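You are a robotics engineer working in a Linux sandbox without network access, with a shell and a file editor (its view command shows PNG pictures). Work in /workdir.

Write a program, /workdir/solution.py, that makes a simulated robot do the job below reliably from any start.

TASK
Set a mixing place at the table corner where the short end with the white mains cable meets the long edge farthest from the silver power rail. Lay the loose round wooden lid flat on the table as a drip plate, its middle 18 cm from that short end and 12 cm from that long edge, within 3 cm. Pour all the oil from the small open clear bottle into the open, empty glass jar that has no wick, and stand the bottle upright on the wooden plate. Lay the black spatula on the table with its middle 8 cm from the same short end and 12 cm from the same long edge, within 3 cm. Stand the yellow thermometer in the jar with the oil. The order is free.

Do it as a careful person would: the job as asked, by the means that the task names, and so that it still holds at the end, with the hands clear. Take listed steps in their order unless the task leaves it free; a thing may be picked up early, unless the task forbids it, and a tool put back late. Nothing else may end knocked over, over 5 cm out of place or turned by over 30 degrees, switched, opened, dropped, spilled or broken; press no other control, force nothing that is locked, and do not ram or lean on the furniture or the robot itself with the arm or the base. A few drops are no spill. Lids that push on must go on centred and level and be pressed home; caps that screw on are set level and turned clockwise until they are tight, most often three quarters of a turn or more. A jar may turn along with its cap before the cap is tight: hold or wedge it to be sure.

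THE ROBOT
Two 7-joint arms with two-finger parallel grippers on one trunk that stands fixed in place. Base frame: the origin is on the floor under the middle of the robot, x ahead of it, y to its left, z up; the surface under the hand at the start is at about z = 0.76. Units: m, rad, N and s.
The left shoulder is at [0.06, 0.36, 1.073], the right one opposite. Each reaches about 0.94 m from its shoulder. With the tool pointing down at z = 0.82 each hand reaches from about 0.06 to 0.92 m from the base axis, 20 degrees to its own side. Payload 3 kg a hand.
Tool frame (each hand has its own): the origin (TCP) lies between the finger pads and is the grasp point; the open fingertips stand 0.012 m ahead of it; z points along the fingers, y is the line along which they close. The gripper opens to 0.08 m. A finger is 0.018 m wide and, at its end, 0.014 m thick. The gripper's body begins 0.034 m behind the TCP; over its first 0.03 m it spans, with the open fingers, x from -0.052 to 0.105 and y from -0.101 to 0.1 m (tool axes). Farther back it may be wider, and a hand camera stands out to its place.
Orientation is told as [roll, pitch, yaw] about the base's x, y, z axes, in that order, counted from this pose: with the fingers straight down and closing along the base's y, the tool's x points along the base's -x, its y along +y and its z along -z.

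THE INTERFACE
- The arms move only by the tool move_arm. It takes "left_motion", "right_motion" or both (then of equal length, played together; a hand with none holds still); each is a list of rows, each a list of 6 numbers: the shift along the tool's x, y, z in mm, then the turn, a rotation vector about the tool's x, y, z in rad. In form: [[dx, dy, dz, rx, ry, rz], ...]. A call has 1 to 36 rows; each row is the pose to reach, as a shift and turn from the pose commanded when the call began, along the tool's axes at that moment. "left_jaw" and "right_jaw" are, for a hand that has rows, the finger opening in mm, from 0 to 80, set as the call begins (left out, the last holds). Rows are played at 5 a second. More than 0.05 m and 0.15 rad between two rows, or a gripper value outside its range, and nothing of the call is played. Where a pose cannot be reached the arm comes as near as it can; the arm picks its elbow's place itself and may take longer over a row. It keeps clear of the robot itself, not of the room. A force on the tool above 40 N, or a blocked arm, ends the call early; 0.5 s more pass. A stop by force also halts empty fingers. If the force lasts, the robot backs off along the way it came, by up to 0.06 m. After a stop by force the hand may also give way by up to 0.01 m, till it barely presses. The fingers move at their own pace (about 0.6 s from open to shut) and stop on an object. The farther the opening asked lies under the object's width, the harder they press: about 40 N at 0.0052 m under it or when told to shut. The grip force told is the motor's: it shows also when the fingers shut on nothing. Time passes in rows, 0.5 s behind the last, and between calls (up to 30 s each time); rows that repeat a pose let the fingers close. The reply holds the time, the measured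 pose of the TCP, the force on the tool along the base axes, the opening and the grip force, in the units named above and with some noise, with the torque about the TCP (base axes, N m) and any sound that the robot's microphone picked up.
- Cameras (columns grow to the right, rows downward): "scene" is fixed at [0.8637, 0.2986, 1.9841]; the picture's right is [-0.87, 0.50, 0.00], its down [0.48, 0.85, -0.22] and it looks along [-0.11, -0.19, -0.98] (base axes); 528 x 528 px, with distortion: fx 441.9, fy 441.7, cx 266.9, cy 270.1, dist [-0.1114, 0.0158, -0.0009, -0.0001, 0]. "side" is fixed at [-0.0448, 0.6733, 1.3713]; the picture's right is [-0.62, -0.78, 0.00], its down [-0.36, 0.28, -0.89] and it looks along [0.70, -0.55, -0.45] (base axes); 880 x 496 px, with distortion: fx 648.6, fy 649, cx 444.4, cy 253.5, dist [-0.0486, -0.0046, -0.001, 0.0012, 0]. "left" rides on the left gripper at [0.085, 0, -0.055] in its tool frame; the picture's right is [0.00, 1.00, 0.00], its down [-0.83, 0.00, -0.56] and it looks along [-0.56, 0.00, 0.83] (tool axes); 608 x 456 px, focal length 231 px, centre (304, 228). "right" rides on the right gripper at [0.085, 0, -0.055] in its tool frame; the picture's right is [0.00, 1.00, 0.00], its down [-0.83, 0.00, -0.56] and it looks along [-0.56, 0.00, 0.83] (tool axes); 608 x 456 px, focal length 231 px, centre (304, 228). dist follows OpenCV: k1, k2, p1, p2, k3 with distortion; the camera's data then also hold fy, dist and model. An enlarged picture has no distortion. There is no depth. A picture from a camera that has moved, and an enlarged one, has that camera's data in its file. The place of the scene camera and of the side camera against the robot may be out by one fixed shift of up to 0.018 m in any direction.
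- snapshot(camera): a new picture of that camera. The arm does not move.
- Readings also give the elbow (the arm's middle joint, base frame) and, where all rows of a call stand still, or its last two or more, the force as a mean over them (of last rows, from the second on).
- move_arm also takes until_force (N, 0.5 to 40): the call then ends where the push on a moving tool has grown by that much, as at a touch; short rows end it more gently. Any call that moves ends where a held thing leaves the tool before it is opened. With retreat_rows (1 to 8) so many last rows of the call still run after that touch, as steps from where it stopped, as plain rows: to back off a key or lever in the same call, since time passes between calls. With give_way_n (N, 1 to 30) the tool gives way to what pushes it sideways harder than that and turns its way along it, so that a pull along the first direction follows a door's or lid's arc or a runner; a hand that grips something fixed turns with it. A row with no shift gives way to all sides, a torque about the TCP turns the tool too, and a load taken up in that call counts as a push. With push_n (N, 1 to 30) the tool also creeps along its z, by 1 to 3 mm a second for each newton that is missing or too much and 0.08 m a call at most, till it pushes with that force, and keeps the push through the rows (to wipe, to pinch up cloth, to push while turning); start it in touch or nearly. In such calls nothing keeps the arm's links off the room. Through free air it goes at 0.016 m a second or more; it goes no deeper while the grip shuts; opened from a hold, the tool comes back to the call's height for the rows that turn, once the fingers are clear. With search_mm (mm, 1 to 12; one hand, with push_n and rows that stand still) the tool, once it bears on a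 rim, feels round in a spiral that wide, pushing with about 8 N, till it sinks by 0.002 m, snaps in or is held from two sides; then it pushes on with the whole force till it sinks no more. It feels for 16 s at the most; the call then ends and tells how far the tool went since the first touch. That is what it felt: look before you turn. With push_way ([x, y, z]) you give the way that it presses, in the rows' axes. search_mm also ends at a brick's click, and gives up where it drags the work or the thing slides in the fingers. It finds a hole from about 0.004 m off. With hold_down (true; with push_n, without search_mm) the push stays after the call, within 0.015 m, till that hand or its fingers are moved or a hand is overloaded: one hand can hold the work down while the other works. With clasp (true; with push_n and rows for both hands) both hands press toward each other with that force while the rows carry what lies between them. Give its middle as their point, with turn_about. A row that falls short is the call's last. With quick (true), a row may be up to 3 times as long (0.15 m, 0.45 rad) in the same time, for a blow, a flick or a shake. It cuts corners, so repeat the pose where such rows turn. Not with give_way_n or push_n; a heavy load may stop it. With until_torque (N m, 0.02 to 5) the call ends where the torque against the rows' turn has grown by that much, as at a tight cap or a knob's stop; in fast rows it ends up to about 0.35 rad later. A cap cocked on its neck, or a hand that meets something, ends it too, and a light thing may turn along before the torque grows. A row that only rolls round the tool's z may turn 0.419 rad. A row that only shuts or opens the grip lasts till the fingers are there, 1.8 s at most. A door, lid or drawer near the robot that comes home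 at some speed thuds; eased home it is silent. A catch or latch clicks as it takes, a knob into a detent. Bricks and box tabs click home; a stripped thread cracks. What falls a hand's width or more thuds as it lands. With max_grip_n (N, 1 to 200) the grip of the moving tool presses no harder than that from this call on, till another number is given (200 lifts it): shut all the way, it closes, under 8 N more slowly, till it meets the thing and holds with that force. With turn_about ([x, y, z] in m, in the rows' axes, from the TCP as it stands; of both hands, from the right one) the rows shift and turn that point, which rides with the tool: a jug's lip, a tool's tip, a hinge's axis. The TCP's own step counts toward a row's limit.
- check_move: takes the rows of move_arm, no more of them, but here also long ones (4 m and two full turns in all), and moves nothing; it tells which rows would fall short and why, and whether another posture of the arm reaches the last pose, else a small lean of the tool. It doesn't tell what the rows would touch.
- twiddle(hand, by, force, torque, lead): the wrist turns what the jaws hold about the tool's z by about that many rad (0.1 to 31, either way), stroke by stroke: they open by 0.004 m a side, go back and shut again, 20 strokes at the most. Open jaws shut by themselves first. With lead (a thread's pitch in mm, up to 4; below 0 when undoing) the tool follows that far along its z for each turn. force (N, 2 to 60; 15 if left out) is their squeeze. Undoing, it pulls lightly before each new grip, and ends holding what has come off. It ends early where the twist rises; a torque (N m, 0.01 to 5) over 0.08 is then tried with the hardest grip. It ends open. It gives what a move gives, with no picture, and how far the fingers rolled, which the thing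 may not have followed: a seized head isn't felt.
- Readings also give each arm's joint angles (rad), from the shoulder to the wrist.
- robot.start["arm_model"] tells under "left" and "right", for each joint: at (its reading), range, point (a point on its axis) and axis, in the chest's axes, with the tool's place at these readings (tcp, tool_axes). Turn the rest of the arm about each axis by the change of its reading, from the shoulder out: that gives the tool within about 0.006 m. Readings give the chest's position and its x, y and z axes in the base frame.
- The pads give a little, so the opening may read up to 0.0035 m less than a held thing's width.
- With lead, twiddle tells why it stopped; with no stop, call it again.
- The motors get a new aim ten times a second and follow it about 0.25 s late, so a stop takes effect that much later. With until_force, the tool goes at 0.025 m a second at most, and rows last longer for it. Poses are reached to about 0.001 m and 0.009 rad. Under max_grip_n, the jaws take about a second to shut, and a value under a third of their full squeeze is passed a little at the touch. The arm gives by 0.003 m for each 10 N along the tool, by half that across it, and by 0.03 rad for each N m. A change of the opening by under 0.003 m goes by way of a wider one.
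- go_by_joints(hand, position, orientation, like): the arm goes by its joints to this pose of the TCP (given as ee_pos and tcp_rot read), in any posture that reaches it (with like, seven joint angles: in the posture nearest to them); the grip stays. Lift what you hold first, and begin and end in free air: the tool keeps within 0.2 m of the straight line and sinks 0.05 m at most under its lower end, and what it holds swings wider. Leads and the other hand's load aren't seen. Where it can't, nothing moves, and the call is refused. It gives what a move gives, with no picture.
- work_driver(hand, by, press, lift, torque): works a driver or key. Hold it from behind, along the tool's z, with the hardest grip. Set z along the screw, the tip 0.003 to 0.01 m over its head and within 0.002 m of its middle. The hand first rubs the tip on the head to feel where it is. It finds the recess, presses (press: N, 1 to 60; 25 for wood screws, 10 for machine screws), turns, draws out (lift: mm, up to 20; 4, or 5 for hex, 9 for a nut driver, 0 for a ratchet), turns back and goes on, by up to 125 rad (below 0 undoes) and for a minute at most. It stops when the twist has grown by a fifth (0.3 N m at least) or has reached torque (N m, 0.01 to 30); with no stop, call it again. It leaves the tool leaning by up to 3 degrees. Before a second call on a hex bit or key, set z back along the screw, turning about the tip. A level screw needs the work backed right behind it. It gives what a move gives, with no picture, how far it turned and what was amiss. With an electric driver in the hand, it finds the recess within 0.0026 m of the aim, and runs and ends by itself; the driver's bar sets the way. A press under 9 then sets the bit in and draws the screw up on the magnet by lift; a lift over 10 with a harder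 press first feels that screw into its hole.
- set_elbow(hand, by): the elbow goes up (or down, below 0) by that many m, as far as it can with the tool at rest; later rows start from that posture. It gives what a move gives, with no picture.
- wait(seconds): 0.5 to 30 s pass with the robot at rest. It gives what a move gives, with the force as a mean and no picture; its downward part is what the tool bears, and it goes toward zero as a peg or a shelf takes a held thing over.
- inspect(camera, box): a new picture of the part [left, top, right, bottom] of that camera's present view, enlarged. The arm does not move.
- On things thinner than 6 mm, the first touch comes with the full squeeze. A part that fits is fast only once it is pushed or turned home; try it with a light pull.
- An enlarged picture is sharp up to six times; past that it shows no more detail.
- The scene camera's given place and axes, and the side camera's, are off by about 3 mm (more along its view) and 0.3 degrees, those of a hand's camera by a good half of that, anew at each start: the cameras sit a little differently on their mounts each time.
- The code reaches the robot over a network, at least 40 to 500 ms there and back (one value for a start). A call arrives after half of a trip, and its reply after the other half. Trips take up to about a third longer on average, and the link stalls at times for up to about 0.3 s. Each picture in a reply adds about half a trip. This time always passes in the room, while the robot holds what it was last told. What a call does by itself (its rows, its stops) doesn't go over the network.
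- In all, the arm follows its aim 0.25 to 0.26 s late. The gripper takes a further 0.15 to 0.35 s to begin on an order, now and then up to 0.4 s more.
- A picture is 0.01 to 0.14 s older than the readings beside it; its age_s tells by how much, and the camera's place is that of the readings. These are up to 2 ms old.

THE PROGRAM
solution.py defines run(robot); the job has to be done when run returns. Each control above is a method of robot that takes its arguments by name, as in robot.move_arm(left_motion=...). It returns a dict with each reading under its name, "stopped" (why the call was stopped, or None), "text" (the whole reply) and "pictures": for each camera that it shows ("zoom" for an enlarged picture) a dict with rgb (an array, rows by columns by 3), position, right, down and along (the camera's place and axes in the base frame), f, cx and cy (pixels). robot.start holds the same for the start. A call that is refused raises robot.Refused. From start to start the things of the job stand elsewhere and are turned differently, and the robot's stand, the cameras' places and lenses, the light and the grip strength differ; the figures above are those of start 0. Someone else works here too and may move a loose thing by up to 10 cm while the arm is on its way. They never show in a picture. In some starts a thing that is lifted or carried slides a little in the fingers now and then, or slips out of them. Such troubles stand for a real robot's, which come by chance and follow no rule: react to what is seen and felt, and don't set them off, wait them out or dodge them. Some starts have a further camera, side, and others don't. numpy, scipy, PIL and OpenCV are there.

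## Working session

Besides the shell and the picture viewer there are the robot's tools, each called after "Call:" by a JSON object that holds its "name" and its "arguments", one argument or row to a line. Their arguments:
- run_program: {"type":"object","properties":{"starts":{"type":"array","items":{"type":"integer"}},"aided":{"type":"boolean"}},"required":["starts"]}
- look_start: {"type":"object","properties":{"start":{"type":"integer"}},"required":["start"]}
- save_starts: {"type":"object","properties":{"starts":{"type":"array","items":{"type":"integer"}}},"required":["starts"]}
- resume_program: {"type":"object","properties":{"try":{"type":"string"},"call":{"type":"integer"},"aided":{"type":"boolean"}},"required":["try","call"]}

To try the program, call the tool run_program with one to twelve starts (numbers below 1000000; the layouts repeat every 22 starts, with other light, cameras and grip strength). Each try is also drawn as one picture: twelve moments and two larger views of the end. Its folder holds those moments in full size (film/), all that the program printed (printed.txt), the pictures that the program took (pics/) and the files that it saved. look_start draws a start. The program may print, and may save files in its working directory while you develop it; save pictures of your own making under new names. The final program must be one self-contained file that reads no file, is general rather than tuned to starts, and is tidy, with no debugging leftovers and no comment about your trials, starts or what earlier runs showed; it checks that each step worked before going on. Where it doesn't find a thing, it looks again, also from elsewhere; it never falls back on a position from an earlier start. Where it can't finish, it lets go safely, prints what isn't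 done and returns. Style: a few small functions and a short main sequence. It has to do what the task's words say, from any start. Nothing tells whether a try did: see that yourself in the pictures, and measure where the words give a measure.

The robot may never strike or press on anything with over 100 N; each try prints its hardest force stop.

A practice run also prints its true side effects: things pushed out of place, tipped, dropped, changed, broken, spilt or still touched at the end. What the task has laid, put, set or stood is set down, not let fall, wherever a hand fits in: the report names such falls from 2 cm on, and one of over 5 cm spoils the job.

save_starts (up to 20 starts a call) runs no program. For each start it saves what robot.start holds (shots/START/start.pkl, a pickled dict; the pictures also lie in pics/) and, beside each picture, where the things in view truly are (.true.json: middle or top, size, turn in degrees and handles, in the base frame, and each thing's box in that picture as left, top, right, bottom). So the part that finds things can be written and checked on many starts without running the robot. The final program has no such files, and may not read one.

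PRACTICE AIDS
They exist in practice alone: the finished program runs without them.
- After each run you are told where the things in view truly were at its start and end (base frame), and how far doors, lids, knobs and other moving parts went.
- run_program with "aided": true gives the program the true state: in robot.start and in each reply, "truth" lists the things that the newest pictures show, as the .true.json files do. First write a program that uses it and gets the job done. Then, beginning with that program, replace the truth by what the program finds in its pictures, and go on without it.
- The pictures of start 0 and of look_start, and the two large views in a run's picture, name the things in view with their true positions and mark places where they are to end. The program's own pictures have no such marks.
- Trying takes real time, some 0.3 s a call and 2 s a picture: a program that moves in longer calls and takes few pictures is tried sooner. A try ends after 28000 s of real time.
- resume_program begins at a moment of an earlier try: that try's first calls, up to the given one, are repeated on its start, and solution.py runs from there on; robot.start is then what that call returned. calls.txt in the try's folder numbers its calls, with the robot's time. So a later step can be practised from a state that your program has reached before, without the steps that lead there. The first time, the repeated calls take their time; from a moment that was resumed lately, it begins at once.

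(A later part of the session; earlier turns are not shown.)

Call:
{"name": "resume_program", "arguments": {
  "try": "037_start300",
  "call": 94,
  "aided": true
}}

```text
start 300: the program ran to its end; ended at 398 s after 129 calls; force stops 0; side effects: none; picture: runs/043_start300/film.png
truly, at the start (base frame, m): wooden lid middle [0.608, -0.198, 0.771], turned -135.0 degrees; class table top [1.132, 0.381, 0.76], turned -135.0 degrees; oil bottle middle [0.711, -0.031, 0.805], turned -43.0 degrees; candle jar middle [0.468, 0.11, 0.8], turned -82.0 degrees; spatula middle [0.568, 0.149, 0.765], turned -45.0 degrees; thermometer middle [0.666, 0.225, 0.775], turned -135.0 degrees; jar top [0.468, 0.11, 0.77], turned -82.0 degrees; bottle stand middle [1.234, 0.156, 0.78], turned -135.0 degrees; melter lid middle [0.804, -0.1, 0.938], turned -127.0 degrees; wick tube middle [0.461, -0.279, 0.766], turned -132.0 degrees; care card middle [0.646, -0.283, 0.762], turned -43.0 degrees; laminated menu middle [0.651, -0.229, 0.761], turned -43.0 degrees; laminated guide middle [0.654, -0.231, 0.762], turned -44.0 degrees; work mat middle [0.663, -0.23, 0.76], turned -43.0 degrees; probe cap middle [0.614, 0.277, 0.766], turned -135.0 degrees; melter handle middle [0.813, -0.031, 0.875], turned to 0.0 degrees (shut 0.0, open 132.0)
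truly, at the end (base frame, m): wooden lid middle [0.403, -0.035, 0.768], turned -147.0 degrees; class table top [1.132, 0.381, 0.76], turned -135.0 degrees; oil bottle middle [0.405, -0.035, 0.822], turned 1.0 degrees; candle jar middle [0.469, 0.111, 0.8], turned -81.0 degrees; spatula middle [0.336, -0.107, 0.764], turned -47.0 degrees; thermometer middle [0.45, 0.105, 0.843], turned 103.0 degrees; jar top [0.469, 0.111, 0.77], turned -81.0 degrees; bottle stand middle [1.234, 0.156, 0.78], turned -135.0 degrees; wick tube middle [0.461, -0.279, 0.766], turned -132.0 degrees
truly, parts that move: melter handle turns from 0 (shut) to 132 (open) degrees: 0 at the start, 0 to 0 on the way, 0 at the end; melter handle turns from 0 (shut) to 132 (open) degrees: 0 at the start, 0 to 0 on the way, 0 at the end; melter handle turns from 0 (shut) to 132 (open) degrees: 0 at the start, 0 to 0 on the way, 0 at the end; melter heat switch turns from 0 (shut) to 14 (open) degrees: -0 at the start, -0 to -0 on the way, -0 at the end; melter handle turns from 0 (shut) to 132 (open) degrees: 0 at the start, 0 to 0 on the way, 0 at the end; power button slides from 0 (shut) to 1 (open) mm: -0 at the start, -0 to -0 on the way, -0 at the end; unit button slides from 0 (shut) to 1 (open) mm: -0 at the start, -0 to -0 on the way, -0 at the end
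The bottle has to wait: the lid is out of place.
The mixing place is set.
```

```bash
cd /workdir; python3 tools/brief.py 042_ 043_; sed 's/ q\[.*\]//' runs/042_start300/log.txt | cut -c1-190 | sed -n 1,42p
```

```text
== 042_start300 
  0 0 t=148.8 start  STOPPED stopped in row 14 (left hand): the held thing left the tool; the commanded pose is now the measured one 
  3 !! TROUBLE the bottle has slipped out 
  11 bottle left x0.002 yaw-99 p62 [20 gap 0.038] [hold 1.14 0.8,0.5,1.1 -0.d] sw-1 tint0.080 [hold 1.19 0.8,0.,0.8 -0.d] sw0 tint0.005 [hold 1.09 0.4,0.,0. -0.d] sw-2 [46 touch z 0.8512] 
  59 thermometer left x0.000 yaw-42 p8 [68 gap 0.044] [hold 0.91 1.5,0.,3. -0.d] [82 touch z 0.8991] <89 BYJOINTS [0.881, -1.265, -1.019, 2.419, -0.675, 1.466, -0.937]>
== 043_start300 [hold 1.21 0.8,0.,23.6 -0.d] sw-0 <3 lid d1.4 r0.125 LOW 0.51/0.22 e2> <4 lid d1.42 r0.014 LOW 0.51 e2> {6 MOVED oil bottle [-0.002 -0.003  0.022] t6} [hold 1.21 0.4,0.5,1.9 -0.d] sw0 
  10 !! TROUBLE the lid is out of place {13 MOVED oil bottle [0.166 0.002 0.   ] t6} {14 MOVED oil bottle [ 0.137 -0.002 -0.017] t9} [hold 1.22 -0.4,-0.2,-1.1 -0.d] sw-0 [17 touch z 0.8625] {17 MOVED oil bottle [-0.001  0.001 -0.017] t9} {18 MOVED oil bottle [ 0.004 -0.007 -0.003] t0} 
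  30 lid left x0.000 yaw-159 p0 [39 gap 0.0722] [45 touch z 0.7784] 
  58 bottle right x0.002 yaw146 p62 [67 gap 0.0375] [hold 1.18 1.5,1.2,0. -0.d] sw0 [hold 1.18 1.1,1.,-0.7 -0.d] sw0 [83 touch z 0.8519] 
  96 thermometer left x0.000 yaw-42 p8 [105 gap 0.0444] [hold 0.92 -1.5,-0.2,-1.5 -0.d] [119 touch z 0.8982]
0 t=148.8 start  STOPPED stopped in row 14 (left hand): the held thing left the tool; the commanded pose is now the measured one
      TRUTH wooden lid [0.407, -0.037, 0.768] y-142.0 t0; oil bottle [0.517, -0.001, 0.806] y13.0 t1; candle jar [0.468, 0.11, 0.8] y-82.0 t0; spatula [0.336, -0.107, 0.764] y-47.0 t4; therm
1 t=None inspect camera=scene box=[273, 180, 373, 280]
   FIND jar d=1.36 reach=0.125 fits 1.06/0.42/0.31 err right -0.5 xy 0.7,0.0 0.2s
2 t=None check_move  every row is in reach
   CARRY to_pour z 0.872 mid [0.457 0.023] to [ 0.42   0.031  0.868 -2.12   1.082] 2s
3 t=154.1 move_arm  left[15] p[0.4206, 0.0313, 0.8681] r[-0.011, 1.082, -2.131] F[0.2, 0.0, 0.5] gap 0.0 g31.8
   TROUBLE the bottle has slipped out
4 t=156.7 move_arm left_jaw=70.0 max_grip_n=200 left[7] p[0.4207, 0.0313, 0.8682] r[-0.011, 1.08, -2.131] F[-0.3, 0.2, 0.1] gap 0.0698 g0.1
5 t=158.9 move_arm  left[8] p[0.4104, 0.0158, 0.8778] r[-0.011, 1.08, -2.131] F[-1.0, 1.2, 0.0] gap 0.0698 g0.0
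6 t=161.7 move_arm  left[11] p[0.3922, -0.0148, 1.03] r[-0.01, 1.081, -2.133] F[-0.4, 0.1, -0.1] gap 0.0698 g0.0
7 t=None check_move  every row is in reach
8 t=166.4 move_arm left_jaw=80.0 left[17] p[0.4207, 0.5014, 1.1197] r[-0.002, -0.351, -1.224] F[0.3, 0.3, 0.1] gap 0.08 g0.0
9 t=168.0 set_elbow hand=left by=0.2 p[0.4209, 0.5009, 1.1195] r[-0.002, -0.351, -1.224]
10 t=None inspect camera=scene box=[133, 98, 416, 369]
   FIND lid d=1.40 reach=0.02 fits 1.15 err right -2.1 xy 2.8,-0.3 0.1s
   FIND jar d=1.36 reach=0.02 fits 1.01/0.43/0.36 err right -0.5 xy 0.5,-0.3 0.1s
   FIND bottle d=1.33 reach=0.02 fits 0.29/0.08 err right -158.4 xy 199.3,-29.8 0.0s
   FIND bottle d=1.35 reach=0.45 fits 0.79/0.60/0.56 err right -1.4 xy 0.2,-1.7 0.7s
   FIND spatula d=1.44 reach=0.02 fits 0.96 err right -2.1 xy 3.0,-0.1 a 0.7 0.2s
   FIND thermometer d=1.31 reach=0.02 fits  0.0s
   FIND thermometer d=1.35 reach=0.45 fits 0.82 err right -0.4 xy 1.6,1.0 a 2.8 0.5s
   SURVEY undone ['bottle', 'thermometer'] corner [ 0.191 -0.078  0.76 ] fixtures [('melter', [0.81, -0.098]), ('melter', [0.895, 0.108]), ('closed jar', [0.81, 0.035])] shifts {'left': 0.00
11 t=None check_move  every row is in reach
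   GRASP bottle left [0.002 0.    0.075 0.    1.082] angle -1.72 17s
12 t=178.8 move_arm left_jaw=70.0 left[2] p[0.4208, 0.5012, 1.1195] r[-0.002, -0.351, -1.224] F[0.5, -0.4, -0.1] gap 0.0699 g0.0
13 t=183.2 move_arm  left[18] p[0.5107, -0.0564, 1.0294] r[0.005, 1.08, -1.716] F[0.5, 0.4, -0.7] gap 0.0699 g0.0
14 t=None inspect camera=left box=[174, 188, 429, 456]
   FIND bottle d=0.38 reach=0.125 fits 0.82/0.43/0.43 err right -0.2 xy -0.1,0.8 0.2s
15 t=185.8 move_arm  left[8] p[0.5099, -0.0548, 0.8635] r[0.003, 1.082, -1.718] F[-0.5, 0.4, 0.8] gap 0.0699 g0.1
16 t=None inspect camera=left box=[196, 144, 409, 341]
   FIND bottle d=0.21 reach=0.035 fits 0.89/0.38 err right -0.6 xy -0.6,0.3 0.4s
17 t=188.4 move_arm  left[7] p[0.5131, -0.0326, 0.8524] r[0.003, 1.08, -1.717] F[-0.5, 0.1, -0.2] gap 0.0699 g0.1
18 t=None inspect camera=left box=[208, 177, 396, 358]
   FIND bottle d=0.20 reach=0.02 fits 0.87/0.30 err right -0.4 xy -0.3,0.5 0.2s
19 t=192.0 move_arm until_force=3 left[13] p[0.517, -0.0026, 0.8342] r[0.003, 1.08, -1.717] F[0.0, 0.5, -0.2] gap 0.0699 g0.1
20 t=194.4 move_arm left_jaw=0 max_grip_n=200 left[7] p[0.5172, -0.0023, 0.8341] r[-0.002, 1.08, -1.721] F[0.1, -0.1, -0.3] gap 0.038 g40.6
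21 t=None inspect camera=scene box=[273, 180, 373, 280]
   FIND jar d=1.36 reach=0.125 fits 1.06/0.40/0.32 err right -0.3 xy 0.5,0.0 0.2s
22 t=None check_move  every row is in reach
   CARRY to_pour z 0.870 mid [0.48 0.01] to [ 0.442  0.022  0.867 -1.859  1.082] 3s
23 t=200.2 move_arm  left[20] p[0.4417, 0.0212, 0.8662] r[-0.011, 1.084, -1.864] F[-0.2, 0.4, -2.3] gap 0.038 g40.3
```

Call:
{"name": "resume_program", "arguments": {
  "try": "037_start300",
  "call": 81,
  "aided": true
}}

```text
start 300: the program ran to its end; ended at 475 s after 190 calls; force stops 0; side effects: none; picture: runs/044_start300/film.png
truly, at the start (base frame, m): wooden lid middle [0.608, -0.198, 0.771], turned -135.0 degrees; class table top [1.132, 0.381, 0.76], turned -135.0 degrees; oil bottle middle [0.711, -0.031, 0.805], turned -43.0 degrees; candle jar middle [0.468, 0.11, 0.8], turned -82.0 degrees; spatula middle [0.568, 0.149, 0.765], turned -45.0 degrees; thermometer middle [0.666, 0.225, 0.775], turned -135.0 degrees; jar top [0.468, 0.11, 0.77], turned -82.0 degrees; bottle stand middle [1.234, 0.156, 0.78], turned -135.0 degrees; melter lid middle [0.804, -0.1, 0.938], turned -127.0 degrees; wick tube middle [0.461, -0.279, 0.766], turned -132.0 degrees; care card middle [0.646, -0.283, 0.762], turned -43.0 degrees; laminated menu middle [0.651, -0.229, 0.761], turned -43.0 degrees; laminated guide middle [0.654, -0.231, 0.762], turned -44.0 degrees; work mat middle [0.663, -0.23, 0.76], turned -43.0 degrees; probe cap middle [0.614, 0.277, 0.766], turned -135.0 degrees; melter handle middle [0.813, -0.031, 0.875], turned to 0.0 degrees (shut 0.0, open 132.0)
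truly, at the end (base frame, m): wooden lid middle [0.407, -0.037, 0.768], turned -142.0 degrees; class table top [1.132, 0.381, 0.76], turned -135.0 degrees; oil bottle middle [0.406, -0.038, 0.822], turned -1.0 degrees; candle jar middle [0.469, 0.11, 0.8], turned -82.0 degrees; spatula middle [0.336, -0.107, 0.764], turned -47.0 degrees; thermometer middle [0.449, 0.103, 0.843], turned 102.0 degrees; jar top [0.469, 0.11, 0.77], turned -82.0 degrees; bottle stand middle [1.234, 0.156, 0.78], turned -135.0 degrees; wick tube middle [0.461, -0.279, 0.766], turned -132.0 degrees
truly, parts that move: melter handle turns from 0 (shut) to 132 (open) degrees: 0 at the start, 0 to 0 on the way, 0 at the end; melter handle turns from 0 (shut) to 132 (open) degrees: 0 at the start, 0 to 0 on the way, 0 at the end; melter handle turns from 0 (shut) to 132 (open) degrees: 0 at the start, 0 to 0 on the way, 0 at the end; melter heat switch turns from 0 (shut) to 14 (open) degrees: -0 at the start, -0 to -0 on the way, -0 at the end; power button slides from 0 (shut) to 1 (open) mm: -0 at the start, -0 to -0 on the way, -0 at the end; unit button slides from 0 (shut) to 1 (open) mm: -0 at the start, -0 to -0 on the way, -0 at the end
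The mixing place is set.
```

```bash
cd /workdir; python3 tools/brief.py 044_
```

```text
== 044_start300 [hold 1.22 0.4,-0.5,24.4 -0.d] sw-0 {7 MOVED oil bottle [0.001 0.002 0.034] t5} [hold 1.14 0.,-0.2,0.4 -0.d] sw-0 {16 MOVED oil bottle [-0.014 -0.071 -0.003] t5} [hold 1.10 -1.5,-0.8,-3.4 -0.d] sw-0 [22 touch z 0.8792] {22 MOVED oil bottle [ 0.    -0.001 -0.019] t5} 
  32 bottle left x0.002 yaw-93 p62 [41 gap 0.038] [hold 1.21 -1.1,-0.2,17.6 -0.d] sw0 [hold 1.20 -0.,-0.2,0. -0.d] sw0 [58 touch z 0.8715] 
  68 bottle left x0.002 yaw-95 p62 [77 gap 0.0387] [hold 1.18 0.8,0.2,16.1 -0.d] sw0 [hold 1.16 -1.5,-0.2,-1.1 -0.d] sw-1 [94 touch z 0.8699] 
  106 bottle left x0.002 yaw-94 p62 [115 gap 0.0378] [hold 1.20 0.,0.2,1.1 -0.d] sw-1 tint0.079 [hold 1.17 0.,0.,0.8 -0.d] sw0 tint0.006 [hold 1.13 0.,0.,-0.8 -0.d] sw-2 [142 touch z 0.8523] 
  155 thermometer left x0.000 yaw-42 p8 [164 gap 0.0445] [hold 0.89 -0.4,0.2,-1.1 -0.d] [178 touch z 0.8979] <185 BYJOINTS [0.883, -1.264, -1.021, 2.417, -0.674, 1.468, -0.944]>
```

```bash
cd /workdir; ls; ls runs | tail -8; wc -l src/*.py; cat src/e_job.py
```

```text
__pycache__
build.sh
pics
runs
scratch
shots
solution.py
src
start0
tools
view
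037_start309
037_start310
038_start300
039_start300
040_start300
042_start300
043_start300
044_start300
   25 src/a_head.py
  277 src/b_motion.py
  175 src/c1_pic.py
  209 src/c2_things.py
  183 src/d_bench.py
  235 src/d_job0.py
  267 src/d_job1.py
  371 src/e_job.py
   51 src/spy.py
   76 src/z_dev.py
   13 src/zz_drop.py
   24 src/zz_resume.py
 1906 total
# ---------------------------------------------------------------- planning

LIFTS = ((0.036, 0), (0.036, 0.12), (0.036, -0.12), (0.06, 0), (0.11, 0), (0.14, 0), (0.2, 0))
LANDING = 0.022
BOTTLE_LIP = np.array([-0.0205, 0, 0.091])
POUR = ((0, -0.07, 0.045), (30, -0.035, 0.04), (55, -0.012, 0.028), (70, -0.01, 0.018), (90, -0.008, 0.014),
        (110, -0.004, 0.014), (128, 0, 0.014))
STAND = ((25, 0, 0.135), (25, 0, 0.085), (25, 0.013, 0.035), (40.5, 0.032, 0.017))


def pinch(x, y, z, yaw, pitch):
    """A hold at this height, or higher if the fingertips would touch the table."""
    return np.array([x, y, max(z, 0.004 + 0.012 * np.cos(pitch) + 0.009 * abs(np.sin(pitch))), yaw, pitch])


class Handling(NamedTuple):
    """How a thing is gripped and carried: holds with penalties, openings, points that must stay clear, way per row."""
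    holds: list
    opening: float
    width: tuple
    force: float
    bulk: np.ndarray
    pace: float = 0.018


HANDLING = {
    "lid": Handling([(pinch(0, 0, 0.018, 0, deg(t)), abs(t) / 8) for t in (0, -15, 15)],
                    0.08, (0.066, 0.077), 25, ring(37, -5, 12)[:, 0]),
    "spatula": Handling([(pinch(x, y, 0, yaw, deg(t)), abs(t) / 15 + 25 * abs(x - 0.012)) for yaw in (0, np.pi)
                         for x, y in ((0.015, -0.0035), (-0.01, -0.0053), (-0.03, -0.0063)) for t in (0, -15, 15, -30, 30)],
                        0.036, (0.006, 0.018), 200, strokes(SPATULA_EDGE, -8, 20)[:, 0]),
    "bottle": Handling([(tool_pose((0, 0, 0.074), 0, deg(t), (0, 0, 0.002)), abs(t - 62) / 10) for t in (52, 62, 72)],
                       0.07, (0.033, 0.044), 200,
                       np.vstack([ring(r, z, 12)[:, 0] for r, z in ((24.5, 0), (24.5, 23), (24.5, 46), (20.5, 91))]), 0.007),
    "thermometer": Handling([(pinch(0, 0, 0.018, yaw, deg(t)), abs(t) / 30)
                             for yaw in (0, np.pi) for t in (0, 8, 16, 24, -8, -16)],
                            0.066, (0.021, 0.049), 200, strokes([(0, 0), (165, 0)], -10, 8, False)[:, 0]),
}


def turned(arm, name, hold, place, either_way=False):
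    """The place with each angle at which the arm may hold the thing there."""
    yaws = arm.yaws(place)
    if KINDS[name].long:
        lined_up = hold[3] + place[3] + np.pi * np.arange(-4, 5, 1 if either_way else 2)
        yaws = lined_up[np.abs(lined_up - yaws.mean()) < np.pi]
    return [np.array([*place[:3], yaw - hold[3]]) for yaw in yaws]


def carries(bench, hold, start, onward, penalty=0.0, height_cost=20):
    """Routes that carry a thing to the poses `onward`, each with a penalty; low ones over the table come cheap."""
    aside = heading(np.arctan2(*(onward[0] - start)[1::-1]) + np.pi / 2)
    for lift, detour in LIFTS:
        up, over = raised(start, TABLE + hold[2] + lift), raised(onward[0], TABLE + hold[2] + lift)
        between = up + (over - up) * [0.5, 0.5, 0, 0.5, 0] + [*(detour * aside), 0, 0]
        off_table = sum(not bench.on_table(pose) for pose in (between, over))
        yield [start, up, between, over, *onward], penalty + height_cost * lift + 3 * off_table


def to_rest(bench, arm, name, hold, start, goal=None):
    """Routes that set a thing down: at its goal, or at the given place."""
    if goal is None:
        goal = bench.places["lid"] + ON_PLATE if name == "bottle" else bench.at(*GOALS[name])
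    for skew in deg([0, -20, 20, -35, 35] if name == "spatula" else [0]):
        for place in turned(arm, name, hold, goal + [0, 0, 0, skew], name == "spatula"):
            end = posed(hold, place)
            yield from carries(bench, hold, start, [end + UP * LANDING, end, backed(end, 0.06)], 6 * abs(skew))


def to_pour(bench, arm, name, hold, start):
    """Routes that tip the bottle over the jar (by tilt, lip beyond its middle, lip above its rim) and back."""
    mouth, lip = bench.places["jar"][:3] + [0, 0, KINDS["jar"].height], to_tool(hold, BOTTLE_LIP)
    for yaw, higher in itertools.product(arm.yaws(mouth), (0, 0.01)):
        poses = [tool_pose(mouth - beyond * heading(yaw) + [0, 0, above + higher], yaw, hold[4] - deg(tilt), lip)
                 for tilt, beyond, above in POUR]
        yield from carries(bench, hold, start, poses + poses[-3::-2], 150 * higher, height_cost=80)


def to_stand(bench, arm, name, hold, start):
    """Routes that lean the thermometer into the jar (by lean, tip beyond its middle, tip's height)."""
    jar, tip, way = bench.places["jar"][:3], to_tool(hold, PROBE_TIP), np.sign(np.cos(hold[3]))
    for yaw in arm.yaws(jar):
        poses = [tool_pose(jar + way * beyond * heading(yaw) + [0, 0, z], yaw, hold[4] + way * deg(90 - lean), tip)
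                 for lean, beyond, z in STAND]
        yield from carries(bench, hold, start, poses + [backed(poses[-1], 0.06)])


def ranked(bench, arm, name, hold, options, joints):
    """The free ones among the routes for a held thing as (cost, route, last posture), best first."""
    routes, penalties = map(np.array, zip(*options))
    obstacles = bench.obstacles(name, "lid") if name == "bottle" else bench.obstacles(name)
    costs, ends = arm.judge(routes, joints, obstacles, HANDLING[name].opening, to_tool(hold, HANDLING[name].bulk))
    return [(costs[i] + penalties[i], routes[i], ends[i]) for i in np.argsort(costs + penalties) if np.isfinite(costs[i])]


def plan_carry(bench, leg, **goal):
    """The best route of this kind for the thing in the hand."""
    arm, name, hold = bench.held
    options = leg(bench, arm, name, hold, arm.aim, **goal)
    for _, route, _ in ranked(bench, arm, name, hold, options, arm.read("joint angles"))[:12]:
        if arm.reaches(route[1:]):
            return route[1:]
    raise Trouble(f"no free way to carry the {name}")


def approach(arm, grasp):
    near = backed(grasp, 0.06)
    return np.array([arm.aim, raised(arm.aim, SAFE), raised(near, SAFE), near, grasp])


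def plan_grasp(bench, name, legs):
    """The arm, hold and angle for a grasp from which all the legs that follow are free."""
    grasps, plans = [], []
    for arm in bench.arms:
        holds = [(hold, penalty, place) for hold, penalty in HANDLING[name].holds
                 for place in turned(arm, name, hold, bench.places[name])]
        routes = np.array([approach(arm, posed(hold, place)) for hold, _, place in holds])
        costs, ends = arm.judge(routes, arm.read("joint angles"), bench.obstacles(name), HANDLING[name].opening)
        grasps += [(cost + penalty, arm, hold, place[3], route, joints)
                   for cost, (hold, penalty, place), route, joints in zip(costs, holds, routes, ends) if np.isfinite(cost)]
    for cost, arm, hold, angle, route, joints in sorted(grasps, key=lambda grasp: grasp[0])[:50]:
        pose = route[-1]
        for leg in legs:
            ways = ranked(bench, arm, name, hold, leg(bench, arm, name, hold, pose), joints)
            if not ways:
                break
            cost, pose, joints = cost + ways[0][0], ways[0][1][-1], ways[0][2]
        else:
            plans.append((cost, arm, hold, angle, route))
            if len(plans) == 10:
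                break
    for _, arm, hold, angle, route in sorted(plans, key=lambda plan: plan[0]):
        if arm.reaches(route[1:]):
            return arm, hold, angle
    raise Trouble(f"no free way to grasp the {name}")


# ---------------------------------------------------------------- handling

def close_in(bench, arm, name, hold, angle):
    """Bring the hand near a thing in stages, looking at each; the grasp, or None if the thing is not as planned."""
    planned = bench.places[name]
    grasp = posed(hold, [*planned[:3], angle])
    arm.go([raised(arm.aim, SAFE)], jaw=HANDLING[name].opening)
    stages = (0.06, SAFE, 0.035, 0.125), (0.06, TABLE, 0.025, 0.035), (0.035, TABLE, 0.005, 0.02)
    for distance, height, step, reach in stages:
        arm.settle(raised(backed(grasp, distance), height), step)
        seen = bench.recheck(name, [arm.name], reach)
        place = bench.places[name]
        turn = wrapped(place[3] - planned[3])
        if not seen or apart(place, planned) > 0.012 or abs(turn) > deg(10):
            return None
        grasp = posed(hold, [*place[:3], angle + turn])
    return grasp


def reach_for(bench, name, legs):
    """Bring a hand close to a thing, planning anew whenever its camera shows the thing elsewhere."""
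    for _ in range(5):
        arm, hold, angle = plan_grasp(bench, name, legs)
        bench.park(bench.other(arm))
        grasp = close_in(bench, arm, name, hold, angle)
        if grasp is not None:
            return arm, hold, grasp
        arm.go([raised(arm.aim, SAFE)])
        if not bench.recheck(name, [arm.name]):
            raise Trouble(f"the {name} is not where it was")
    raise Trouble(f"the {name} does not stay where it is seen")


def pick(bench, name, legs):
    """Grasp a thing and check that it is between the fingers."""
    handling = HANDLING[name]
    arm, hold, grasp = reach_for(bench, name, legs)
    arm.move([grasp], step=0.003, until_force=3)
    if np.linalg.norm(arm.aim[:3] - grasp[:3]) > 0.006:
        raise Trouble(f"the fingers met something on the way to the {name}")
    if not handling.width[0] < arm.grip(0, handling.force) < handling.width[1]:
        raise Trouble(f"the fingers did not close on the {name}")
    bench.held = arm, name, hold + UP * (arm.pose[2] - grasp[2])
    bench.came_from.setdefault(name, bench.places[name])
    bench.set_down.discard(name)
    return arm


def check_hold(bench):
    """Make sure that the thing is still in the hand, and see how it sits there."""
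    arm, name, hold = bench.held
    if not arm.holding:
        raise Trouble(f"the {name} has slipped out")
    if name not in HELD_OUTLINES:
        return
    picture = bench.look_into_hand(arm)
    seen, fit = find_hold(picture, arm.pose, name, hold)
    slide = (seen - hold) * [1, 0, name == "thermometer" or seen[2] > hold[2], 0, 0]
    swing = find_swing(picture, arm.pose, seen) if name == "bottle" else 0
    change = slide * (np.linalg.norm(slide) > 0.005) + [0, 0, 0, 0, swing * (abs(swing) > deg(4.5))]
    if fit > 0.7:
        bench.held = arm, name, hold + change


def bring(bench, leg, target=None, **goal):
    """Carry the held thing to the start of a leg, looking after it and the target; returns the poses from there."""
    arm, name, _ = bench.held
    cameras = ["scene", bench.other(arm).name]
    for other in {"jar", "bottle", target} & set(bench.places) - {name}:
        bench.recheck(other, ["scene"])
    for looks in range(5):
        if target == "lid" and target in bench.undone():
            raise Trouble("the lid is out of place")
        route = plan_carry(bench, leg, **goal)
        there = looks and np.abs(route[:4] - arm.aim).max() < 0.025
        pace = HANDLING[name].pace
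        arm.go(route[:4], step=pace, turn=5 * pace)
        if there:
            return route[3:]
        check_hold(bench)
        if not target:
            return route[3:]
        if leg is not to_pour:
            bench.recheck(target, cameras)
        elif not bench.recheck(target, [arm.name, *cameras]):
            raise Trouble(f"the {target} is not where it was")
    raise Trouble(f"the {target} does not stay where it is seen")


def clings(bench, arm, name, rest):
    """Whether a thing that was let go at the pose `rest` is seen to have come along with the open fingers."""
    place, kind = bench.places[name], KINDS[name]
    picture = bench.zoom(arm.name, place, kind.extent + 0.02, kind.height + 0.02)
    stayed = best_fit(find(picture, name, place, 0.02))
    came_along = best_fit(find(picture, name, place + [*(arm.aim - rest)[:3], 0], 0.02))
    return came_along > max(stayed + 0.15, kind.least_fit)


def release(bench, arm, name):
    """Let go of a thing that has been set down; if it clings to a finger, press it down and let go anew."""
    handling, rest = HANDLING[name], arm.aim.copy()
    arm.ease_off(handling.opening)
    for _ in range(3):
        if not clings(bench, arm, name, rest):
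            break
        arm.move([rest - UP * 0.003], step=0.003, until_force=3)
        arm.grip(0, handling.force)
        arm.ease_off(handling.opening)
    arm.withdraw()


def set_down(bench, poses):
    """Lower the held thing until it bears on what is under it, and let go."""
    arm, name, hold = bench.held
    arm.settle(poses[0])
    arm.move([poses[1] - UP * {"bottle": 0.02, "lid": 0.003}.get(name, 0)], step=0.0015, until_force=3)
    angle = poses[1][3] - hold[3]
    foot = poses[1][:3] - placed(hold[:3], [0, 0, 0, angle])
    bench.held, bench.places[name] = None, np.array([*foot, wrapped(angle) * KINDS[name].long])
    bench.set_down.add(name)
    release(bench, arm, name)
    bench.search(name, arm.name, bench.places[name], 0.04)


def lay(bench, name):
    pick(bench, name, [to_rest])
    set_down(bench, bring(bench, to_rest))


def oil_tint(bench):
    """How yellow the inside of the held bottle looks."""
    arm, _, hold = bench.held
    inside = from_tool(arm.pose, to_tool(hold, np.vstack([ring(radius, 60, 16)[:, 0] for radius in (4, 8, 12)])))
    colours = bench.look_into_hand(arm).colours(inside)
    return np.median(colours[:, 1] - colours[:, 2])


def pour(bench, poses):
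    """Tip the held bottle over the jar, right it again and see that the oil is gone; a second tipping leaves none."""
    arm, tint = bench.held[0], oil_tint(bench)
    try:
        arm.go(poses[1:3], step=0.015, turn=0.08)
        if not bench.recheck("jar", [arm.name, "scene", bench.other(arm).name], 0.01):
            poses = poses + UP * 0.06
            raise Trouble("the jar is not where it was")
        arm.go(poses[3:5], step=0.01, turn=0.025)
        arm.go(poses[5:7], step=0.01, turn=0.04)
        bench.robot.wait(seconds=10)
        bench.tippings += 1
    finally:
        arm.move([pose for pose in poses[7:] if pose[4] > arm.aim[4]] or poses[:1], step=0.015, turn=0.08)
    check_hold(bench)
    bench.poured = oil_tint(bench) < tint - 0.02 or bench.tippings > 1


def empty_and_stand(bench, name):
    """Pour and stand the bottle on the plate; one that has slid down to the fingertips goes there first, for a new grip."""
    pick(bench, name, [to_rest] if bench.poured else [to_pour, to_rest])
    while not bench.poured:
        poses = bring(bench, to_pour, "jar")
        _, _, hold = bench.held
        if hold[2] > KINDS[name].height:
            break
        pour(bench, poses)
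    set_down(bench, bring(bench, to_rest, "lid"))


def lean_in_jar(bench, name):
    """Lower the thermometer's tip to the jar's floor, lean it on the rim and let go."""
    arm = pick(bench, name, [to_stand])
    poses = bring(bench, to_stand, "jar")
    leaning = (arm.move([poses[3] + UP * higher], step=0.002, turn=0.015, until_force=3) for higher in (0, 0.003, 0.006))
    if arm.move(poses[1:3], step=0.004, until_force=2) or all(leaning):
        arm.go([pose for pose in poses[2::-1] if pose[2] > arm.aim[2]], step=0.01)
        raise Trouble("the probe met something on its way into the jar")
    arm.move([arm.aim - UP * 0.005], step=0.001, until_force=1.5)
    bench.held = None
    bench.set_down.add(name)
    arm.ease_off(HANDLING[name].opening)
    arm.withdraw()


def let_go(bench, name):
    """After a trouble: put back what is still held, open the hand and lift it clear."""
    if bench.held and bench.held[0].holding:
        arm, _, hold = bench.held
        try:
            set_down(bench, bring(bench, to_rest, goal=bench.came_from[name]))
        except Trouble:
            arm.move([arm.aim + UP * (TABLE + hold[2] - arm.aim[2])], step=0.003, until_force=3)
    bench.held = None
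    for arm in bench.arms:
        if arm.aim[2] < SAFE - 0.01:
            arm.ease_off(HANDLING[name].opening)
            arm.withdraw()


# ---------------------------------------------------------------- the job

STEPS = {"lid": lay, "spatula": lay, "bottle": empty_and_stand, "thermometer": lean_in_jar}
NEEDS = {"bottle": {"jar", "lid"}, "thermometer": {"jar"}}
MOST_TRIES = 5


def next_step(bench, tries):
    """The thing to deal with next: in the usual order, but those that gave less trouble first."""
    undone = bench.undone()
    ready = [name for name in undone if {name, *NEEDS.get(name, ())} <= set(bench.places) and tries[name] < MOST_TRIES
             and not (name == "lid" and bench.bottle_offset() < 0.05)
             and not (name == "bottle" and "lid" in undone and bench.bottle_offset() >= 0.05)
             and not (name == "thermometer" and not bench.poured)]
    return min(ready, key=lambda name: tries[name] + 2 * (name == "thermometer"), default=None)


def attempt(bench, name):
    try:
        STEPS[name](bench, name)
    except (Trouble, bench.robot.Refused) as trouble:
        print(f"The {name} has to wait: {trouble}.")
        let_go(bench, name)


def run(robot):
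    bench, tries = Bench(robot), dict.fromkeys(STEPS, 0)
    try:
        bench.survey()
        while name := next_step(bench, tries):
            tries[name] += 1
            attempt(bench, name)
            bench.survey()
    except (Trouble, robot.Refused) as trouble:
        print(f"Stopped: {trouble}.")
    undone = bench.undone()
    print(f"Not done: {', '.join(undone)}." if undone else "The mixing place is set.")
```

```bash
cd /workdir; cat src/d_bench.py; cat src/zz_resume.py
```

```text
# ---------------------------------------------------------------- the bench

GOALS = {"lid": (0.18, 0.12), "spatula": (0.08, 0.12)}
WORK_AREA = (0.32, 0.22)
LOOKOUTS = ((0.25, 0.15), (0.45, 0.3), (0.2, 0.4), (0.55, 0.12))
ON_PLATE = np.array([0, 0, 0.017, 0])


class Bench:
    """The table, what is known of the things on it, and the means to look at them."""

    def __init__(self, robot):
        self.robot, readings = robot, dict(robot.start)
        self.arms = [Arm(robot, name, readings) for name in HANDS]
        self.cameras = {name: Picture(robot.start["pictures"][name]) for name in ("scene", *HANDS)}
        self.shifts = {arm.name: hand_camera_shift(self.cameras[arm.name], arm.pose, arm.read("finger_gap"))
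                       for arm in self.arms}
        self.shifts["scene"] = scene_camera_shift(self.cameras["scene"], [self.cameras[name] for name in HANDS])
        self.corner = self.along = self.across = None
        self.places, self.came_from, self.fixtures, self.set_down = {}, {}, [], set()
        self.held, self.tippings, self.poured, self.standing = None, 0, False, False

    def other(self, arm):
        return self.arms[1 - self.arms.index(arm)]

    def at(self, from_short_end, from_long_edge):
        """A place on the table, turned along the short end."""
        return np.array([*(self.corner + from_short_end * self.along + from_long_edge * self.across),
                         np.arctan2(self.across[1], self.across[0])])

    def on_table(self, point):
        return min((point[:3] - self.corner) @ self.along, (point[:3] - self.corner) @ self.across) > 0.02

    def obstacles(self, *but):
        """Upright cylinders (x, y, radius, top) round all that stands on the table."""
        things = self.fixtures + [thing for thing in self.places.items() if thing[0] not in (*but, "spatula")]
        return [(*place[:2], KINDS[name].radius, place[2] + KINDS[name].height) for name, place in things]

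    def zoom(self, camera, middle, radius, height=0.1):
        """A new picture, enlarged to an upright cylinder."""
        points = placed(np.vstack([ring(1000 * radius, 1000 * z, 16)[:, 0] for z in (0, height)]), [*middle[:3], 0])
        if camera in HANDS:
            arm = self.arms[HANDS.index(camera)]
            points = from_tool(arm.first_pose, to_tool(arm.pose, points))
        at, size = self.cameras[camera].pixels(points), self.cameras[camera].size
        low = np.clip([at.real.min(), at.imag.min()], 0, size * 5 // 6)
        high = np.clip([at.real.max(), at.imag.max()], low + size // 6, size)
        data = self.robot.inspect(camera=camera, box=[int(edge) for edge in (*low, *high)])["pictures"]["zoom"]
        return Picture(data, self.shifts[camera] * (np.array(data["right"]) if camera in HANDS else 1))

    def look_into_hand(self, arm):
        return self.zoom(arm.name, arm.pose - UP * 0.03, 0.07, 0.06)

    def in_sight(self, picture, name, place):
        """Whether a thing at this place would be neither behind a fixture or a wrist nor the very thing that is held."""
        sight = np.linspace(picture.position, place[:3] + [0, 0, KINDS[name].height], 100)
        wrists = np.array([backed(arm.pose, distance)[:3] for arm in self.arms for distance in (0.15, 0.2, 0.25, 0.3)])
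        in_hand = (self.held and name != "lid" and apart(place, self.held[0].pose) < 0.045
                   and apart(place, self.places[name]) > 0.012)
        return (not in_hand and np.linalg.norm(sight[:, None] - wrists, axis=2).min() > 0.04
                and clearance(sight, self.obstacles(*self.places)).min() > -0.02)

    def search(self, name, camera, middle, reach, picture=None):
        """Look for a thing round `middle`, closer where in doubt, and note its place; whether it was found.

        A sighting from afar that only confirms the known place leaves that as it is.
        """
        kind = kind_at(name, middle)
        picture = picture or self.zoom(camera, middle, reach + kind.extent, kind.height)
        found = [(place, fit) for place, fit in find(picture, name, middle, reach) if self.in_sight(picture, name, place)]
        if found and found[0][1] < max([kind.least_fit] + [fit + 0.15 for _, fit in found[1:]]):
            found = [closer for place, fit in found[:3] if fit > 0.4 for closer in
                     find(self.zoom(camera, place, kind.extent + 0.03, kind.height), name, place, 0.014)[:1]]
        place, fit = max(found, key=lambda candidate: candidate[1], default=(None, 0))
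        if fit < kind.least_fit:
            return False
        from_afar = np.linalg.norm(picture.position - place[:3]) > 0.5
        if not (from_afar and name in self.places and difference(place, self.places[name]) < 0.012):
            self.places[name] = place
        return True

    def recheck(self, name, cameras, reach=0.125):
        """Look for a thing round its last place with one camera after another; whether it was found."""
        place = self.places[name]
        reach = min(reach, 0.03) if place[2] > TABLE + 0.01 else reach
        return any(self.search(name, camera, place, reach) for camera in cameras)

    def park(self, arm):
        """Bring a hand out of the way, to where its camera overlooks the work."""
        home = np.array([0.42, 0.5 * arm.side, TABLE + 0.36, -arm.side * deg(70), deg(-20)])
        if np.abs(arm.aim - home).max() > 0.01:
            route = [raised(arm.aim, SAFE), home]
            if not arm.reaches(route) or arm.move(route, jaw=0.08) or arm.twisted:
                arm.swing_to(home)
            arm.readings.update(self.robot.set_elbow(hand=arm.name, by=0.2))

    def viewpoints(self):
        """One camera after another, the hands' also from over the table."""
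        yield from ("scene", *HANDS)
        for lookout in LOOKOUTS:
            point = self.at(*lookout)
            arm = self.arms[int(point[1] < 0)]
            pose = np.array([*point[:2], TABLE + 0.33, -arm.side * deg(30), deg(25)])
            self.park(self.other(arm))
            if arm.reaches([pose]):
                arm.go([pose])
                yield arm.name

    def snapshot(self, camera):
        return Picture(self.robot.snapshot(camera=camera)["pictures"][camera], self.shifts["scene"] * (camera == "scene"))

    def find_table(self):
        """One picture after another votes on which corner is meant; the first that shows it tells where it is."""
        def votes(frame):
            return sum(fit for fit, other in corners if np.abs(other[1:] - frame[1:]).max() < 0.2)

        corners = []
        for picture in itertools.chain(map(self.snapshot, ("scene", "right", "left")), map(self.cameras.get, HANDS)):
            corners += find_corners(picture)
            best = max((frame for _, frame in corners), key=votes, default=None)
            if corners and votes(best) > 0.4:
                self.corner, self.along, self.across = best
                return
        raise Trouble("the table's corner was not found")

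    def find_fixtures(self, picture):
        """Note the melters and closed jars, which the hands have to keep clear of."""
        tops = [place[:3] + [0, 0, KINDS[name].height] for name, place in self.places.items()]
        for name in ("melter", "closed jar"):
            for place, fit in find(picture, name, self.at(*WORK_AREA), 0.5):
                top = place[:3] + [0, 0, KINDS[name].height]
                distinct = all(abs(picture.pixels(top) - picture.pixels(other)) > 15 for other in tops)
                if distinct and fit > KINDS[name].least_fit:
                    self.fixtures.append((name, place))
                    tops.append(top)

    def thermometer_in_jar(self):
        """Whether two cameras agree on a yellow head in the air beside the jar's mouth."""
        jar = self.places["jar"]
        spots = placed(box_grid((-0.1, -0.1, 0.1), (0.1, 0.1, 0.16), 0.006), jar)[:, None]
        return sum(is_yellow(self.zoom(camera, jar, 0.11, 0.17).colours(spots)) for camera in ("scene", *HANDS)).max() > 1.8

    def locate(self, name, overview):
        """Look for a thing where it was, then all over the table and from elsewhere; forget it if it is not found."""
        if name in self.places and self.search(name, "scene", self.places[name], 0.02, overview):
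            return
        self.places.pop(name, None)
        for camera in self.viewpoints():
            if self.search(name, camera, self.at(*WORK_AREA), 0.45, overview if camera == "scene" else None):
                break
        if name == "bottle" and self.bottle_offset() < 0.04:
            self.search(name, camera, self.places["lid"] + ON_PLATE, 0.04)
        for arm in self.arms:
            self.park(arm)

    def survey(self):
        """With both hands out of the way, see where all the things are."""
        for arm in self.arms:
            self.park(arm)
        if self.corner is None:
            self.find_table()
        overview = self.zoom("scene", self.at(*WORK_AREA), 0.45)
        self.locate("lid", overview)
        if not self.fixtures:
            self.find_fixtures(overview)
        for name in ("jar", "bottle", "spatula"):
            self.locate(name, overview)
        self.standing = self.poured and "jar" in self.places and self.thermometer_in_jar()
        if not self.standing:
            self.locate("thermometer", overview)

    def bottle_offset(self):
        """How far the bottle stands from the plate's middle."""
        return apart(self.places["bottle"], self.places["lid"]) if {"bottle", "lid"} <= set(self.places) else np.inf

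    def undone(self):
        """The things that are not yet as the task wants them."""
        done = {name: name in self.places and apart(self.places[name], self.at(*goal)) < 0.018
                for name, goal in GOALS.items()}
        done.update(bottle=self.poured and done["lid"] and self.bottle_offset() < 0.014, thermometer=self.standing)
        return [name for name in done if not (done[name] and name in self.set_down)]


def run(robot):
    global _spy, Bench, pick
    now = robot.start
    _spy = Spy(robot)
    _spy.start = _pickle.load(open('/workdir/shots/300/start.pkl', 'rb'))
    bench = Bench(_spy); left, right = bench.arms
    left.readings.update(now); left.take_up_aim(-2.1); right.take_up_aim(1.2)
    u = heading(deg(45)); v = heading(deg(-45))
    bench.corner, bench.along, bench.across = np.array([1.132, 0.381, TABLE]) - 0.99 * u - 0.341 * v, u, v
    P = lambda x, y, a=0: np.array([x, y, TABLE, a])
    bench.places = dict(lid=P(0.407, -0.037), jar=P(0.468, 0.11), bottle=P(0.711, -0.031), spatula=P(0.336, -0.107, deg(-47)),
                        thermometer=P(0.715, 0.274, deg(-135)))
    bench.fixtures = [('melter', P(0.81, -0.098)), ('melter', P(0.895, 0.108)), ('closed jar', P(0.81, 0.035))]
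    bench.set_down = {'lid', 'spatula'}; bench.came_from['bottle'] = bench.places['bottle']
    bench.held = left, 'bottle', HANDLING['bottle'].holds[1][0]
    bench.poured = now['t'] > 180
    real_pick, real_survey = pick, bench.survey
    def once(*a):
        global pick
        pick = real_pick
        if bench.poured: check_hold(bench)
    def first(): bench.survey = real_survey
    pick, bench.survey, Bench = once, first, lambda robot: bench
    _run(_spy)
```

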